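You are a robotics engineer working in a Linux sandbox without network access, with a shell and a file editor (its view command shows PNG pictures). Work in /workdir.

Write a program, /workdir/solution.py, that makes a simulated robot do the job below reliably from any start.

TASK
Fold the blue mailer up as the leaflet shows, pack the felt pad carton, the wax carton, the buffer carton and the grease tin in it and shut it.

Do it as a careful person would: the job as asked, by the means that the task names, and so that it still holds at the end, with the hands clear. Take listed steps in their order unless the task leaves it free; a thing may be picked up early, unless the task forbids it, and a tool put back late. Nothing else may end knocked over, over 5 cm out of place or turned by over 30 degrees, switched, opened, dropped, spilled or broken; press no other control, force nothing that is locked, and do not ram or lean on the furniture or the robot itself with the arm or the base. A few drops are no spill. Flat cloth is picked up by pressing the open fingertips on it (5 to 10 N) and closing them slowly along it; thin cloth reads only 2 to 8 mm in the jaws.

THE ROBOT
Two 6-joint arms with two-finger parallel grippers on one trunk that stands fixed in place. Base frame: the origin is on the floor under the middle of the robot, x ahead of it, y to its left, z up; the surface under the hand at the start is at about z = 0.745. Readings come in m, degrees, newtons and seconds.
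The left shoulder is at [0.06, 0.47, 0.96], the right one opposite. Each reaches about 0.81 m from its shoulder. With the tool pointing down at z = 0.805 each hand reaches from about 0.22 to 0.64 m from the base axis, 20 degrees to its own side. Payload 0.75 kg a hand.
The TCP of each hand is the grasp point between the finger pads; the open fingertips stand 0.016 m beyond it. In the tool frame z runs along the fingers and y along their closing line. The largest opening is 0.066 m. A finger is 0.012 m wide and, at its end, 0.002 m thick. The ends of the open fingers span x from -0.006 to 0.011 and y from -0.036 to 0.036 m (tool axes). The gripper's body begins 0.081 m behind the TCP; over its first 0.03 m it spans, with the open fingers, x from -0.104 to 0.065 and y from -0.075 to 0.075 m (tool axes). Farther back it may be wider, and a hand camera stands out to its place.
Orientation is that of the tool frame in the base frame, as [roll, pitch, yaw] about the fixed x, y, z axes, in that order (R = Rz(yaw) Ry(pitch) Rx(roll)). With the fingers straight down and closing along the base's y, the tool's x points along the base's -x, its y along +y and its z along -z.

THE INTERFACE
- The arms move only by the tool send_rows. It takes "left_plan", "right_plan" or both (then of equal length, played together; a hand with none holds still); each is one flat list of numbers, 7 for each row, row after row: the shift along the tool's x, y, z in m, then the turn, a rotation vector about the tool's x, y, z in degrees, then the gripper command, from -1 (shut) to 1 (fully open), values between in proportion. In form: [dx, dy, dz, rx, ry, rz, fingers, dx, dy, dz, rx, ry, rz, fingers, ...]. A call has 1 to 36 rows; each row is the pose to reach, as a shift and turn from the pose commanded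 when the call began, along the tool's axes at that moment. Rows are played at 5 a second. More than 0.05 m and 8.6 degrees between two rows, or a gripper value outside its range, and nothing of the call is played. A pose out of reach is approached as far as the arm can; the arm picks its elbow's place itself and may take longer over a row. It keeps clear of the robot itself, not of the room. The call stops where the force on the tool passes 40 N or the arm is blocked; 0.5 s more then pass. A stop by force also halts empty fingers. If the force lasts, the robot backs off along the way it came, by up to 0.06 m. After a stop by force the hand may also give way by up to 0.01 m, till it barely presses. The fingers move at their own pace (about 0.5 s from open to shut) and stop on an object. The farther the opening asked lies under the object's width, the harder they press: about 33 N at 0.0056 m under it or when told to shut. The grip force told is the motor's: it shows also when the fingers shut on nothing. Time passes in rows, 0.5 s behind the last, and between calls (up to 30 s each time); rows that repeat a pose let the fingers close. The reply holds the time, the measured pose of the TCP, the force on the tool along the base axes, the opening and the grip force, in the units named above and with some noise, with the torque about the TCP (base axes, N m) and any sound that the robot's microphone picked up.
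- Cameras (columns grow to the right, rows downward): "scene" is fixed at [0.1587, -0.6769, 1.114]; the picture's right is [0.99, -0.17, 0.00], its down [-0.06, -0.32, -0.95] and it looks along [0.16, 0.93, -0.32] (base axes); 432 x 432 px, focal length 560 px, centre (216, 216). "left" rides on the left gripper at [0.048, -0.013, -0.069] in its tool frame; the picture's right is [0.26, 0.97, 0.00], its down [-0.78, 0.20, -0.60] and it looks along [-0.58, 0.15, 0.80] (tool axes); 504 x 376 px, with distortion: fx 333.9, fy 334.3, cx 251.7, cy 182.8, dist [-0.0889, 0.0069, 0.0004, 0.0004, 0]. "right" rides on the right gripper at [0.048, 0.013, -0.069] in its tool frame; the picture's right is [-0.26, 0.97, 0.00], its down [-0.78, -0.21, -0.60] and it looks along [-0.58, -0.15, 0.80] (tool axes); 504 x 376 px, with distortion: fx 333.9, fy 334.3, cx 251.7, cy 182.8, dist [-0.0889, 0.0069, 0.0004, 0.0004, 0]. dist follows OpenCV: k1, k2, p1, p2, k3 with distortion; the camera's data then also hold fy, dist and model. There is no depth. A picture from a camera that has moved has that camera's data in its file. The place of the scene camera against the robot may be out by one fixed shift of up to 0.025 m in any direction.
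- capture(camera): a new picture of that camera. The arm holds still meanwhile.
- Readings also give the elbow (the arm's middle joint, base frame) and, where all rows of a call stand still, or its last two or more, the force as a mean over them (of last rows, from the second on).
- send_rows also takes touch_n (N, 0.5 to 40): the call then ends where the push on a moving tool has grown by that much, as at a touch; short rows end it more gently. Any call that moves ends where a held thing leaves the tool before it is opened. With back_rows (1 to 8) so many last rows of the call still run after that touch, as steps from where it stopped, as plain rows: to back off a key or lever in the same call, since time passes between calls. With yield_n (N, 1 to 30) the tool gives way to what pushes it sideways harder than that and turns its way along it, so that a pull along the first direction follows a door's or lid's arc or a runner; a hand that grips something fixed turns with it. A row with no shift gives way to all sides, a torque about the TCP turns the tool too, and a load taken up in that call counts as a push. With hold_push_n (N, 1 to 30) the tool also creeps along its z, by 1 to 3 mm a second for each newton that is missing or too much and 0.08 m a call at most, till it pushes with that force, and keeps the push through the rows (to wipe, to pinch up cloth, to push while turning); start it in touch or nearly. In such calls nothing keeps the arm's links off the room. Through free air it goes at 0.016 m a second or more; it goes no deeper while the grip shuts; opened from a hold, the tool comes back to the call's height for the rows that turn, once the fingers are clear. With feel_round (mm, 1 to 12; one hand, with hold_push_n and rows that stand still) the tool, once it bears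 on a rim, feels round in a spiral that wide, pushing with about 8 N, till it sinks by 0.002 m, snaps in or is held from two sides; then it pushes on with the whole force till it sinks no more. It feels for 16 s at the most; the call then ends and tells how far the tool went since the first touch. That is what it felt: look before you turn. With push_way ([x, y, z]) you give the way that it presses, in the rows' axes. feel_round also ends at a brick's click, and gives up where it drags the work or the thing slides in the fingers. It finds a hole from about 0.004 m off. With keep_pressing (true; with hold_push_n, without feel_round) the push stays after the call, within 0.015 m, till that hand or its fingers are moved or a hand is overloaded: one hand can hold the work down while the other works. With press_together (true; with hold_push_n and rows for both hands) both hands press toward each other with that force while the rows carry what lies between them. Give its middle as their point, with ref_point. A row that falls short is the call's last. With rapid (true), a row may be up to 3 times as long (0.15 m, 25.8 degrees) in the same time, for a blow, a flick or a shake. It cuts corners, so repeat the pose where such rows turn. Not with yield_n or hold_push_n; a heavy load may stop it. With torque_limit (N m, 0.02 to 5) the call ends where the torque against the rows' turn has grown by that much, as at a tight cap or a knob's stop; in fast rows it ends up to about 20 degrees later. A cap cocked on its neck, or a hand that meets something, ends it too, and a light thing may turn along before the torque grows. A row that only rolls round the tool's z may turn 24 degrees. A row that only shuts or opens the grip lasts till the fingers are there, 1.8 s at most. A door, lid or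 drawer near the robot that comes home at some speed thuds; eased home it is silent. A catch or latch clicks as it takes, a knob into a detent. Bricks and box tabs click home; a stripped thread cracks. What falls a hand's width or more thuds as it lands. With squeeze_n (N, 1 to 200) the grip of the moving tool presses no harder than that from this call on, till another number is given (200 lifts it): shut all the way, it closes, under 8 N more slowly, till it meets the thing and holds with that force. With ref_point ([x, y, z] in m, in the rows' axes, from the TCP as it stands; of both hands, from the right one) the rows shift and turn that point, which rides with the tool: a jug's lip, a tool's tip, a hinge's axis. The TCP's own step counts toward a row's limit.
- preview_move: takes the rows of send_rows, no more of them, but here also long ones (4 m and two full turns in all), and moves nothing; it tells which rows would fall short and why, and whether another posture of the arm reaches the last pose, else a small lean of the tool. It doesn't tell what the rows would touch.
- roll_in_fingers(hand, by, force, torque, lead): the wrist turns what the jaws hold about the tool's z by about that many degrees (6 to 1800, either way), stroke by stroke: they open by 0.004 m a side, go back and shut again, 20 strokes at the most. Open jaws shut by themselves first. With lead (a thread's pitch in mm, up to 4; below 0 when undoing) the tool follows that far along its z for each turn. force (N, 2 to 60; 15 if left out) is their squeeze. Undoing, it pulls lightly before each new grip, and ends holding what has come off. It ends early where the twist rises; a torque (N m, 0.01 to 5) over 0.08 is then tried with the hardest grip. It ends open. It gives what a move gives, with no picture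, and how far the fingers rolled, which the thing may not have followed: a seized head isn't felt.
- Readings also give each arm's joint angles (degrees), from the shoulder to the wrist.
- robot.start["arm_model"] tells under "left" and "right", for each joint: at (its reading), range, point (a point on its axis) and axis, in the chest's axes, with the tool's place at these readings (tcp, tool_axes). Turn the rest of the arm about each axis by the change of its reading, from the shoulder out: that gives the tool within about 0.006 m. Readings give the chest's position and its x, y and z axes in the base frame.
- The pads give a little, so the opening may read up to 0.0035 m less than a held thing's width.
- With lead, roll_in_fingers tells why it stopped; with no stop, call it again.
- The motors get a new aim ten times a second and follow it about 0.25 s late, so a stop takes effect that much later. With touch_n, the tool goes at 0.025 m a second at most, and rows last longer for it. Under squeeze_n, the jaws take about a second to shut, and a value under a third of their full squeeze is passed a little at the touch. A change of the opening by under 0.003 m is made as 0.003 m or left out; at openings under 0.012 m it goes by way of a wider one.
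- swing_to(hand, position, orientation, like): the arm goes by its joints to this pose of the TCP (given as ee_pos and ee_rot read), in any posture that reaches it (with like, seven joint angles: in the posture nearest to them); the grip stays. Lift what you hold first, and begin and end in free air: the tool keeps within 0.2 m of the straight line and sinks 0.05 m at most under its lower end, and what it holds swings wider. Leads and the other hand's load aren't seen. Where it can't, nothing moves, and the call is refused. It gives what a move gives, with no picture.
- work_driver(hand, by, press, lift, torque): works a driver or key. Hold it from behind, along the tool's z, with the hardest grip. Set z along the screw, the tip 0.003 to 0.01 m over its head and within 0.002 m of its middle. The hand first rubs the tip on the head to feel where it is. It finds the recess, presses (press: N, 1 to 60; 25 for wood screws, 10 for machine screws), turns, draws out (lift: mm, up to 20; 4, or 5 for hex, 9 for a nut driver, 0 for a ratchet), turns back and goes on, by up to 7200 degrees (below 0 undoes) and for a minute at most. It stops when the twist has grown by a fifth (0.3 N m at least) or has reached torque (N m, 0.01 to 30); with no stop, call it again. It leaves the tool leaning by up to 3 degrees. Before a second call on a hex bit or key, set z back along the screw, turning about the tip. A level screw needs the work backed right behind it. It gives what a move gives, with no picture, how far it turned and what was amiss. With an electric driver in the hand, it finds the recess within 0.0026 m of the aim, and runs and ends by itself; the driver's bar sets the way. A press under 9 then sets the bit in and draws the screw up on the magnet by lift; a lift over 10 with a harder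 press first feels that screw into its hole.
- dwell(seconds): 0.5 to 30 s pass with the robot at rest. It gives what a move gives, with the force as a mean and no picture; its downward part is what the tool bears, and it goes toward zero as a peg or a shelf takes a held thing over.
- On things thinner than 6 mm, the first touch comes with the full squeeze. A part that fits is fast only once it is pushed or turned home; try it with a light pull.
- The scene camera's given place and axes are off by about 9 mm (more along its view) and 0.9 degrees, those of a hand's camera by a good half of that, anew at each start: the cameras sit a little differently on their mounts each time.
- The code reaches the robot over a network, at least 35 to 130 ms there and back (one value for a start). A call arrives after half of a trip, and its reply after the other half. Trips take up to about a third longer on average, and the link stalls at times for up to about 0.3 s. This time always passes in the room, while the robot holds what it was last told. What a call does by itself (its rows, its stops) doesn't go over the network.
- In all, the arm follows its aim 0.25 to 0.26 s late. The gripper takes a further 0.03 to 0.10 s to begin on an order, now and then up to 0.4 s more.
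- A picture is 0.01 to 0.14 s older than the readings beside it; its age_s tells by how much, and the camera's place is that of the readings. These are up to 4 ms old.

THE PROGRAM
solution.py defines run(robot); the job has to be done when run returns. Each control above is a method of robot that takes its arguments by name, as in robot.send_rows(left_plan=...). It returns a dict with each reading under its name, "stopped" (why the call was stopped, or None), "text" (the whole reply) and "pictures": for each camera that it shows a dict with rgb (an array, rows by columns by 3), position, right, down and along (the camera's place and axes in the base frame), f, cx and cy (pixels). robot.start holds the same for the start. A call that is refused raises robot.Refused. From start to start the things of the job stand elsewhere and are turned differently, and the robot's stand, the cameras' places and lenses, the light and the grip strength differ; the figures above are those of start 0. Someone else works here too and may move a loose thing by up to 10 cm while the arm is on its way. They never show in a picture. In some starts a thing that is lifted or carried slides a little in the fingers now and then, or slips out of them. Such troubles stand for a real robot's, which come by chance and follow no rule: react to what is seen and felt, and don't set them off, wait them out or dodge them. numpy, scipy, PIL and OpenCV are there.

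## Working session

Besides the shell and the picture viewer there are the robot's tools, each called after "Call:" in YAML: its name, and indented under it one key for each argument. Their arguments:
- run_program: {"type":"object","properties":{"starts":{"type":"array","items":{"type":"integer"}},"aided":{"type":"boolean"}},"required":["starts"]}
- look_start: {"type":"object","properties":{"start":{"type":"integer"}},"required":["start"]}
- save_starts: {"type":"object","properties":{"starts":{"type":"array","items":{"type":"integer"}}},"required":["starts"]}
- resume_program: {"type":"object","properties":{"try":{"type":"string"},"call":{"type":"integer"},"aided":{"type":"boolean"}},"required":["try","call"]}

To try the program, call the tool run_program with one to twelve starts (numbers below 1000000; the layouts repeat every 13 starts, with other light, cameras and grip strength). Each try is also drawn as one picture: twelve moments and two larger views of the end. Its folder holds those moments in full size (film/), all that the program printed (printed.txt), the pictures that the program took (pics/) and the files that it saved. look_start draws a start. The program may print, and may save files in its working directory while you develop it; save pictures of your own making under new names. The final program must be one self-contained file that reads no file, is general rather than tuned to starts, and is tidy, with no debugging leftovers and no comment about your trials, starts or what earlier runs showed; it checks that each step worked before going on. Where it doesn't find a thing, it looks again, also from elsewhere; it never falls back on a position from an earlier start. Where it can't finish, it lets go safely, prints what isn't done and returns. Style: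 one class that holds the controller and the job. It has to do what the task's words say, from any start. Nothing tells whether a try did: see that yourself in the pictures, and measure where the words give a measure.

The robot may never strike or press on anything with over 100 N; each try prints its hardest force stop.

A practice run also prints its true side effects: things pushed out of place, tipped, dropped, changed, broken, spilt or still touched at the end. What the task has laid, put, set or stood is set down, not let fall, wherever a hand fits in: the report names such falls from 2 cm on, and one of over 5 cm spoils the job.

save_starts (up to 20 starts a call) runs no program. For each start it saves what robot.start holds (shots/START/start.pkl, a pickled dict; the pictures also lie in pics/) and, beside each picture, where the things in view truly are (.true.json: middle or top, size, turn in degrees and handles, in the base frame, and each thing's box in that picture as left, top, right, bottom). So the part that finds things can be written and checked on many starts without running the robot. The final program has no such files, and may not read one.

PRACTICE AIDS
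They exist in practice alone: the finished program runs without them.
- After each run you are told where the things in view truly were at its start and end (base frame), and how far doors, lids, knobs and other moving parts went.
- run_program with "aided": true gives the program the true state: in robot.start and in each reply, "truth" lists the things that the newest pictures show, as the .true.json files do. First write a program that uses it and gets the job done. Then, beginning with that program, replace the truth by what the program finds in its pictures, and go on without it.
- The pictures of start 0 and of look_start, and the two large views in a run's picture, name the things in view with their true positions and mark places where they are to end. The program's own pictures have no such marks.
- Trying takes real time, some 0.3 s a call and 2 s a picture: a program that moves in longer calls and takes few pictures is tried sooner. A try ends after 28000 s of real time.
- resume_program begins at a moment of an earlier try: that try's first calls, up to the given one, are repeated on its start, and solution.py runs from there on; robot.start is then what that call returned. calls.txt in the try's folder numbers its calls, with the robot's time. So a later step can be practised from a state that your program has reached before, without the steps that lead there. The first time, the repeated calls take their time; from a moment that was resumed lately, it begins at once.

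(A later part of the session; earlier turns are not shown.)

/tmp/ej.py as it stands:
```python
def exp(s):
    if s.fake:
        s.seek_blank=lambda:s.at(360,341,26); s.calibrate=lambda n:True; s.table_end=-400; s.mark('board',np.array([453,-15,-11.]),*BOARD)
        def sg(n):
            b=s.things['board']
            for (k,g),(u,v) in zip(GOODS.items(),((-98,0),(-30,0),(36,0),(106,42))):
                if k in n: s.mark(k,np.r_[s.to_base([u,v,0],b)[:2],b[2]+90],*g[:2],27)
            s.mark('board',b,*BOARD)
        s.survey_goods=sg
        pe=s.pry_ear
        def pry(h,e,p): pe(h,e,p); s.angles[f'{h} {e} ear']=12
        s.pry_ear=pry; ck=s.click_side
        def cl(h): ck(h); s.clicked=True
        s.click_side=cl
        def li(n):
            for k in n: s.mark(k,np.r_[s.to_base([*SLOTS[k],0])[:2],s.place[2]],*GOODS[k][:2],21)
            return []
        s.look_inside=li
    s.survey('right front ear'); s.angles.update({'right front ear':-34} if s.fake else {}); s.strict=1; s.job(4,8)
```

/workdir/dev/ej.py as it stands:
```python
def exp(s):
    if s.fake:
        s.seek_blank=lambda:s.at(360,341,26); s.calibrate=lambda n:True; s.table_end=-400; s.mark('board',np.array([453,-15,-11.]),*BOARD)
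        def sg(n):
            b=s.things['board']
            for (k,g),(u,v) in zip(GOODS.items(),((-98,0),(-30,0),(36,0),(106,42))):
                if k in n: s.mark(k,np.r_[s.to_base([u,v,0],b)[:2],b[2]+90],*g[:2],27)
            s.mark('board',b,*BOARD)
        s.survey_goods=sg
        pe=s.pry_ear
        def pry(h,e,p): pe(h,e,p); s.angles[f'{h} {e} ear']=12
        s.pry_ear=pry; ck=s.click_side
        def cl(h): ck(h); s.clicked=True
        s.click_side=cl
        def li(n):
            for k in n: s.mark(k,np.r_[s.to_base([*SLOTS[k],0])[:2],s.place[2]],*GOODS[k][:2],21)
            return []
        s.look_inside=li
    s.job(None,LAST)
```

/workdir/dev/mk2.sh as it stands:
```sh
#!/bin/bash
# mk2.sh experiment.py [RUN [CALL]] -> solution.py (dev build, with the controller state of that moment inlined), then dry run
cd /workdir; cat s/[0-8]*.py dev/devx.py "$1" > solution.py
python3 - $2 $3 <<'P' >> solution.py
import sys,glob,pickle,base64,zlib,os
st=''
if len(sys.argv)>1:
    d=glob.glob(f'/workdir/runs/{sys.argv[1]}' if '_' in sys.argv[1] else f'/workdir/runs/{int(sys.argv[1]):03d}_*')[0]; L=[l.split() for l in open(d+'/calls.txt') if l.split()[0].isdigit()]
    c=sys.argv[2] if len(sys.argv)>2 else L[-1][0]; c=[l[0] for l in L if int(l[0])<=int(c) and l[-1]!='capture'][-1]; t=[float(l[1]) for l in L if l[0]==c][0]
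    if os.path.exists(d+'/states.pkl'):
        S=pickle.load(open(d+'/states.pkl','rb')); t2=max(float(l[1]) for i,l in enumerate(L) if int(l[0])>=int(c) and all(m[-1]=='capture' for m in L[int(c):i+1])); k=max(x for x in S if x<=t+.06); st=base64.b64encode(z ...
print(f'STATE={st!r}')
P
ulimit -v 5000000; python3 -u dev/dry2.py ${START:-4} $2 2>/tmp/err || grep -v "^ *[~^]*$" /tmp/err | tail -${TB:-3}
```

```bash
cd /workdir; wc -l s/*.py; cat dev/j.sh
```

```text
   69 s/00_head.py
   30 s/10_init.py
  150 s/20_geometry.py
  125 s/30_motion.py
  121 s/40_plan.py
  246 s/45_vision.py
   87 s/47_goods.py
  442 s/50_job.py
  264 s/60_steps.py
 1534 total
#!/bin/bash
# j.sh LAST [RUN [CALL]] : job build up to step LAST; PRE = python lines run before the job; NODRY skips the dry run
cd /workdir; (sed "s/    s.job(None,LAST)/    ${PRE:-pass}; s.job(${FIRST:-None},$1)/" dev/ej.py) > /tmp/ej.py; dev/mk2.sh /tmp/ej.py $2 $3 > /tmp/o.txt; tail -${N:-1} /tmp/o.txt | cut -c1-190
```

Call:
resume_program:
  try: "100_start6"
  call: 381
  aided: true

```text
start 6: the program ran to its end; ended at 1026 s after 144 calls; force stops 0; side effects: spares kit was pushed out of place; spares box front is still touched; spares box right side is still touched; spares box right inner is still touched; picture: runs/101_start6/film.png
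truly, at the start (base frame, m): blue mailer middle [0.36, 0.341, 0.746], turned -64.0 degrees; felt pad carton middle [0.549, -0.035, 0.763], turned -101.0 degrees; blue mailer inside top [0.364, 0.343, 0.748], turned -64.0 degrees; wax carton middle [0.483, -0.021, 0.763], turned -101.0 degrees; buffer carton middle [0.418, -0.008, 0.763], turned -101.0 degrees; grease tin middle [0.341, -0.036, 0.763], turned -101.0 degrees; spares board middle [0.453, -0.015, 0.749], turned -101.0 degrees; blue mailer right inner wall middle [0.453, 0.156, 0.746], turned to 0.0 degrees (shut 90.0, open 0.0); blue mailer right front ear middle [0.334, 0.186, 0.746], turned to -0.0 degrees (shut 90.0, open 0.0); blue mailer front wall middle [0.276, 0.3, 0.746], turned to 0.0 degrees (shut 90.0, open 0.0); blue mailer right wall top middle [0.437, 0.188, 0.746], turned to 0.0 degrees (shut 90.0, open 0.0); blue mailer back wall middle [0.444, 0.383, 0.746], turned to -0.0 degrees (shut 90.0, open 0.0); blue mailer left outer wall middle [0.299, 0.463, 0.746], turned to 0.0 degrees (shut 90.0, open 0.0); blue mailer right outer wall middle [0.421, 0.22, 0.746], turned to 0.0 degrees (shut 90.0, open 0.0); blue mailer left front ear middle [0.22, 0.414, 0.746], turned to -0.0 degrees (shut 90.0, open 0.0); blue mailer left back ear middle [0.386, 0.497, 0.746], turned to 0.0 degrees (shut 90.0, open 0.0)
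truly, at the end (base frame, m): blue mailer middle [0.378, 0.13, 0.746], turned -60.0 degrees; felt pad carton middle [0.556, -0.209, 0.763], turned -98.0 degrees; blue mailer inside top [0.381, 0.132, 0.748], turned -60.0 degrees; wax carton middle [0.488, -0.199, 0.763], turned -98.0 degrees; buffer carton middle [0.423, -0.19, 0.763], turned -98.0 degrees; grease tin middle [0.347, -0.218, 0.763], turned -98.0 degrees; blue mailer right inner wall middle [0.416, 0.065, 0.799], turned to 108.6 degrees (shut 90.0, open 0.0); blue mailer right wall top middle [0.429, 0.041, 0.815], turned to 17.3 degrees (shut 90.0, open 0.0); blue mailer right outer wall middle [0.43, 0.041, 0.779], turned to 89.6 degrees (shut 90.0, open 0.0); blue mailer front wall middle [0.324, 0.099, 0.779], turned to 88.1 degrees (shut 90.0, open 0.0); blue mailer right back ear middle [0.467, 0.066, 0.785], turned to 89.4 degrees (shut 90.0, open 0.0); blue mailer right front ear middle [0.398, 0.026, 0.779], turned to 89.5 degrees (shut 90.0, open 0.0); blue mailer left front ear middle [0.295, 0.203, 0.779], turned to 81.3 degrees (shut 90.0, open 0.0); blue mailer back wall middle [0.44, 0.166, 0.778], turned to 71.7 degrees (shut 90.0, open 0.0); blue mailer right lid wing middle [0.522, 0.079, 0.866], turned to 0.7 degrees (shut 90.0, open 0.0); blue mailer left back ear middle [0.364, 0.246, 0.784], turned to 74.3 degrees (shut 90.0, open 0.0)
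truly, parts that move: blue mailer right inner wall turns from 90 (shut) to 0 (open) degrees: 0 at the start, 0 to 122.5 on the way, 108.6 at the end; blue mailer right front ear turns from 90 (shut) to 0 (open) degrees: -0 at the start, -62.9 to 167.7 on the way, 89.5 at the end; blue mailer front wall turns from 90 (shut) to 0 (open) degrees: 0 at the start, 0 to 152.3 on the way, 88.1 at the end; blue mailer right wall top turns from 90 (shut) to 0 (open) degrees: 0 at the start, 0 to 60.6 on the way, 17.3 at the end; blue mailer back wall turns from 90 (shut) to 0 (open) degrees: -0 at the start, -0 to 93.7 on the way, 71.7 at the end; blue mailer left outer wall turns from 90 (shut) to 0 (open) degrees: 0 at the start, 0 to 3.7 on the way, 0.2 at the end; blue mailer right outer wall turns from 90 (shut) to 0 (open) degrees: 0 at the start, 0 to 90.5 on the way, 89.6 at the end; blue mailer left front ear turns from 90 (shut) to 0 (open) degrees: -0 at the start, -39.6 to 158 on the way, 81.3 at the end
@744 obs0 0.11 410,167,-0 e-0,3,1 rfe=-35
== 4 right front ear in @744
@762 obs1 0.14 410,167,-0 e-0,3,1 bw=75
@791 obs2 0.09 410,166,-1 e-0,2,0 fw=89 rfe=88
== 5 right back ear in @791
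== 6 right side raised @791
@798 obs3 0.10 408,186,9 e0,3,0
@814 obs4 0.13 407,187,9 e-0,3,0 bw=75
@836 obs5 0.10 410,185,10 e-1,3,-0 bw=69 row=35 rwt=2? riw=2?
== 7 right side creased @836
@844 obs6 0.11 381,124,28 e1,3,-0
@858 obs7 0.14 380,126,29 e-1,3,-0 bw=75
@878 obs8 0.08 381,125,29 e0,4,1 bw=70 lbe=69(74) row=49 rwt=65? riw=2(44)
== 8 right side locked @878
@895 obs9 0.12 381,125,30 e0,2,1 bw=74 lfe=77(81) lbe=69(74) rwt=62(25) riw=2(44)
@915.8 rolled r 9,-82,49 e 8,9,35 F -15,-7,22 w42.6  M382,125,30 riw=108 rwt=17 row=90 fw=88 rfe=91 rbe=91 lfe=81 bw=72 rw=1 lbe=74
@927.2 pinch l 26,112,50 e -5,-5,0 F -2,-2,1 w5.0  M380,130,31 riw=111 rwt=26 lbe=84 rbe=89 rfe=90 lw=1
@934.7 sq200 rock6 r 14,-86,47 e 1,-4,1 F 10,5,2 w20.4  M380,131,31 rwt=37 riw=114 lbe=92
@938.5 sq14 rock4 r 14,-88,47 e 1,-5,1 F 11,5,2 w16.0  M379,132,31 rwt=43 riw=117
@939.9 sq14 rock-7 r 14,-89,46 e 1,-6,-0 F -10,-8,7 w12.0  rwt=47 riw=122
@941.2 sq14 rock-5 r 14,-90,45 e 2,-7,-1 F -9,-7,9 w10.4  rwt=53
@942.4 sq14 rock-4 r 15,-91,45 e 2,-8,-2 F -11,-9,10 w10.4  M379,132,32 rwt=57 riw=121
@943.8 sq14 rock6 r 14,-90,44 e 2,-8,-2 F 9,4,1 w8.6  M378,132,32 rwt=59
@946.6 sq9 rock5 r 14,-89,43 e 1,-6,-3 F 12,6,1 w8.8  M378,133,32 riw=120 lbe=93
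@947.8 sq9 rock-5 r 13,-89,43 e 0,-6,-3 F -11,-8,5 w8.8  M377,133,31 rwt=60
@949.5 sq9 rock-5 r 13,-90,43 e 0,-7,-3 F -5,-5,6 w9.6 
@950.6 sq9 rock5 r 13,-89,42 e 0,-6,-4 F 14,7,0 w9.0 
@957 obs10 0.13 376,143,34 e-1,3,1 bw=90 lfe=77(81) lbe=69(94) rbe=77(88) row=52? rwt=49? riw=55?
@968 obs11 0.18 382,147,35 e1,-0,0 lbe=70(74) riw=56(72)
@975 obs12 0.12 383,147,35 e2,0,-0 bw=85(74) lfe=76(81) riw=56(72)
@979.4 pinch l -63,29,48 e -0,-1,0 F -1,6,3 w2.4  M382,147,35 lbe=74 rfe=87 riw=72 row=51
@982 obs13 0.15 384,148,35 e2,1,-0 bw=85(72) lbe=70(74) riw=56(72)
@988 obs14 0.09 379,127,29 e1,0,-0 bw=76(72) lbe=70(74) riw=56(72)
@1004 obs15 0.11 377,129,30 e-0,1,1 bw=74 lfe=76(81) lbe=69(74) rwt=48(34) riw=56(72)
@1023.6 rolled r 10,-82,49 e 9,9,35 F -19,-7,22 w43.2  M377,129,30 riw=108 rwt=16 row=90 rfe=90
right side locked: the left arm was stopped: out of reach
   at lock_side:1421 let_go:1280 nudge:361 follow:1584 follow:355 play:1581 play:313
ERR 
 M378,130,30
```

```bash
cd /workdir; cat s/60_steps.py
```

```text
    # ---- the job ----

    def let_go(self, back=60):
        """Takes the holding hand off the mailer."""
        hand, pinned = self.holder, self.hold and self.hold[0] == self.pin_base
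        self.holder = self.hold = None
        if hand:
            if not pinned:
                self.nudge(hand, force=(0, 0, 0), rest=0)
                self.grip(hand, max(self.opening[hand], 36))
            self.release(hand, back, 10)

    def back_off(self):
        """Opens both hands and draws them back, as far as they can be."""
        self.holder = self.hold = self.carried = None
        for hand in HANDS:
            try:
                self.anchor(hand)
                if self.fingertip(hand)[2] < 260:
                    self.grip(hand, min(self.last[f"{hand}_width"] * 1000 + 14, OPEN))
                    self.release(hand, 70, 20)
            except (RuntimeError, self.robot.Refused) as trouble:
                print(f"the {hand} hand could not draw back: {trouble}")

    def secure(self, *hold):
        """Holds the mailer in a certain way, given as a method, a hand and what else that takes."""
        if hold != self.hold:
            if self.hold:
                self.let_go()
                self.survey()
            hold[0](*hold[1:])
            self.holder, self.hold = hold[1], hold
            self.survey()

    def is_at(self, goal, within=(15, 18, 6)):
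        return (np.abs(self.place - goal) < within).all()

    def bring(self, hand, goal):
        """Has a hand clamp the front wall, and hold the mailer so at a place."""
        self.secure(self.clamp, hand)
        if not self.is_at(goal, (12, 12, 5)):
            self.drag(hand, goal)
            self.survey()

    def seek_blank(self):
        """Finds the flat blank in the scene picture and the left hand's, looking round for it if need be."""
        for spot in (None, (380, 220), (380, 380), (400, 60)):
            if spot:
                self.look_from("left", self.lookouts("left", spot, (380, 430)))
            if self.find_blank([self.sample_mailer(self.view(camera), True) for camera in ("left", "scene")]):
                return
        raise RuntimeError("the blank is not found")

    def take_bearings(self, count):
        for _ in range(3):
            if self.calibrate(count):
                return
            self.seek_blank()
        raise RuntimeError("the cameras do not agree on the blank")

    def shift_board(self, goal, names):
        """Drags the board, with these goods on it, toward a place; tells whether it got there."""
        spots = [(u, v, 0) for u in range(-60, 61, 6) for v in (-20, 0, 20)]
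        for _ in range(4):
            place = self.things["board"]
            if np.linalg.norm(goal - place[:2]) < 18:
                return True
            self.slide("right", place, goal, spots, BOARD[2], 20, ["board"])
            self.things["board"] = np.r_[goal, place[2]]
            self.survey_goods(names)
        return False

    def shift_blank(self, goal):
        """Drags and turns the blank, while its front wall lies flat, till it is near to a place."""
        for _ in range(7):
            if self.is_at(goal):
                return
            self.let_go()
            turn = np.clip(goal[2] - self.place[2], -25, 25) * (not self.is_at(goal, (999, 999, 6)))
            spot = goal[:2] - self.turned_place(turn)[:2] + self.place[:2]
            if np.linalg.norm(spot - self.place[:2]) > (35 if turn else 0):
                self.slide("left", self.place, spot, [(u, 0, toward) for u in (-15, 15) for toward in (0, 45, 90, 135)], CARD, 16)
                self.place = np.r_[spot, self.place[2]]
            else:
                self.turn_blank(turn)
            self.survey()

    def lay_out(self):
        """Gets to know the table, and puts the blank where both arms reach it, clear of the board and the leaflet."""
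        self.seek_blank()
        self.take_bearings(4)
        x, y, _ = self.place
        back = self.to_base(self.panel_points["flap"])[:, 0].max() + 25
        self.obstacles["leaflet"] = np.array([(back + 0.4 * z, y + aside, TABLE + z)
                                              for aside in range(-260, 261, 20) for z in range(0, 261, 20)])
        self.survey_goods(GOODS)
        self.home = self.things["board"]
        for _ in range(2):
            board = self.things["board"]
            edge = self.box_corners(board, *BOARD)[:, 1].max()
            self.shift_board(board[:2] - [0, max(min(edge + 105, board[1] - self.table_end - 80), 0)], GOODS)
        self.survey()
        y = max(self.box_corners(self.things["board"], *BOARD)[:, 1].max() + 260, 160)
        self.spots = {"back": np.array([min(x + 15, 340), y, 5]), "front": np.array([420, y, -18])}
        self.shift_blank(self.spots["back"])
        self.take_bearings(9)

    def raise_wall(self, end):
        """Does the next thing toward standing a wall up: prising its ear off the table, or swinging it by that ear."""
        wall = f"{end} wall"
        if not self.is_at(self.spots[end], (22, 25, 8)):
            self.shift_blank(self.spots[end])
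        self.secure(self.pin_base, "right", wall)
        if self.angles[wall] + self.angles[f"left {end} ear"] < 9 and self.angles[wall] < 20:
            self.pry_ear("left", end, 6)
        else:
            self.fold_wall("left", end)

    def tuck_ear(self, side, end):
        self.bring(self.other(side), (410, 170, 0))
        self.right_back_wall(side)
        self.fold_ear(side, side, end)

    def right_back_wall(self, hand, least=70):
        """Pushes the back wall upright by a wing, if it leans."""
        if self.angles["back wall"] < least:
            self.push_panel(hand, "back wall", (190, SIDE[hand] * 130), self.angles["back wall"] - 10, 94,
                            self.leaning(-90 * SIDE[hand], 90, (10, 61)), 1, f"{hand} wing")
            self.survey("back wall")

    def raise_side(self, side):
        self.bring(self.other(side), (410, 185, 10) if side == "right" else (460, 70, 25))
        self.right_back_wall(side, 80)
        self.lift_side(side)

    def curl_side(self, side):
        self.bring(self.other(side), (380, 125, 28) if side == "right" else (460, 70, 25))
        self.right_back_wall(side, 78)
        self.crease_side(side)

    def lock_side(self, side):
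        """Rolls a side down and clicks it home. For the first side, the back wall is held upright by its far ear."""
        holder, first = self.other(side), not self.is_locked(self.other(side))
        self.bring(holder, (380, 125, 28) if side == "right" else (460, 70, 25))
        self.right_back_wall(side, 78)
        self.clicked = False
        self.roll_side(side)
        self.show(side, 'rolled')
        if first:
            self.let_go(50)
            self.holder, self.hold = holder, (self.clamp_ear, holder)
            self.clamp_ear(holder)
        else:
            self.nudge(holder, force=(0, 0, -8))
        self.click_side(side)
        self.nudge(side, force=(0, 0, 0), rest=0)
        self.grip(side, 30)
        self.release(side, 70, 10)
        if self.clicked:
            self.angles.update({**self.chain(side, 89, 89, 89), f"{side} front ear": 90, f"{side} back ear": 90,
                                "back wall": 88, "front wall": 88})
        else:
            self.angles.update(self.chain(side, 45, 60, 55))

    def is_locked(self, side):
        return self.angles[f"{side} outer wall"] > 80 and self.angles[f"{side} inner wall"] > 75

    def is_packed(self, name):
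        u, v, _ = self.to_mailer(self.box_corners(self.things[name], *GOODS[name][:2], 0)).T
        return np.abs(u - 3).max() < 62 and np.abs(v).max() < 88

    def look_inside(self, names):
        """Looks into the mailer for these goods; returns those that are not seen there."""
        names = set(names)
        for toward in (0, 90, -90):
            view = self.look_from("right", self.lookouts("right", self.place[:2], (250, 290), self.place[2] + toward, 45, (0, 15)))
            for name in sorted(names):
                place = self.find_goods(view, name, CARD)
                if place is not None and self.footing(place) == CARD:
                    self.mark(name, place, *GOODS[name][:2], CARD + GOODS_HEIGHT)
                    names.remove(name)
            if not names:
                break
        return names

    def pack(self, name):
        if not self.is_at(PACKING_PLACE):
            self.bring("left", PACKING_PLACE)
        self.let_go()
        self.survey()
        self.survey_goods([name] if self.footing(self.things[name]) != CARD else [])
        try:
            self.carry(name)
        except RuntimeError as trouble:
            print(trouble)
            self.back_off()
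        self.survey_goods(self.look_inside([name]))

    def crease_lid(self, hand, fold):
        if not self.is_at(SHUTTING_PLACE):
            self.bring("left", SHUTTING_PLACE)
        self.secure(self.clamp_side, self.other(hand))
        fold(hand)

    def shut(self):
        self.secure(self.press_ridge, "left")
        self.shut_lid("right")
        self.release("right")
        self.let_go()
        self.angles["lid"] = 90

    def tidy_up(self):
        """Slides the shut mailer out of the way, and the board back to where it stood."""
        self.survey_goods([])
        if np.linalg.norm(self.home[:2] - self.things["board"][:2]) > 18:
            goal = np.array([self.place[0], self.box_corners(self.home, *BOARD)[:, 1].max() + 160, self.place[2]])
            if goal[1] > self.place[1] + 20:
                self.slide("left", self.place, goal[:2], [(0, 0, 90), (0, 0, 0)], 68, 12, ["lid"])
                self.place = goal
                self.survey("lid")
            self.shift_board(self.home[:2], [])

    def steps(self):
        """The job in its order: what is to be so, how to tell, how to work toward it, and what hinges that turns."""
        def past(name, angle):
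            return lambda: self.angles[name] > angle

        for end in ("back", "front"):
            yield (f"{end} wall up", past(f"{end} wall", 68), lambda: self.raise_wall(end), [f"{end} wall", f"right {end} ear", f"left {end} ear"], 8)
        for side in HANDS:
            for end in ("front", "back"):
                yield (f"{side} {end} ear in", past(f"{side} {end} ear", 68), lambda: self.tuck_ear(side, end),
                       [f"{end} wall", f"{side} {end} ear"], 3)
        for side in HANDS[::-1]:
            hinges = ["back wall", *self.chain(side, 0)]
            yield f"{side} side raised", past(f"{side} outer wall", 20), lambda: self.raise_side(side), hinges, 3
            yield f"{side} side creased", past(f"{side} wall top", 40), lambda: self.curl_side(side), hinges, 3
            yield f"{side} side locked", lambda: self.is_locked(side), lambda: self.lock_side(side), hinges, 4
        for name in GOODS:
            yield f"{name} packed", lambda: self.is_packed(name), lambda: self.pack(name), None, 4
        yield "flap folded", past("flap", 75), lambda: self.crease_lid("right", self.fold_flap), ["lid", "flap"], 3
        for hand in HANDS[::-1]:
            yield f"{hand} wing folded", past(f"{hand} wing", 80), lambda: self.crease_lid(hand, self.fold_wing), ["lid", f"{hand} wing"], 3
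        yield "lid shut", past("lid", 86), self.shut, ["lid"], 3
        yield ("board back in its place", lambda: np.linalg.norm(self.home[:2] - self.things["board"][:2]) < 25,
               self.tidy_up, None, 2)

    def see_to(self, what, done, work, hinges, tries):
        """Works at a step and looks at the outcome, till it is done or the tries are used up."""
        for _ in range(tries):
            if done():
                return
            try:
                work()
            except (RuntimeError, self.robot.Refused) as trouble:
                print(f"{what}: {trouble}")
                self.note_trouble()
                self.back_off()
                hinges = hinges or []
            if hinges is not None:
                self.survey(*hinges)
        if not done():
            raise RuntimeError(f"it did not get the {what}")
```

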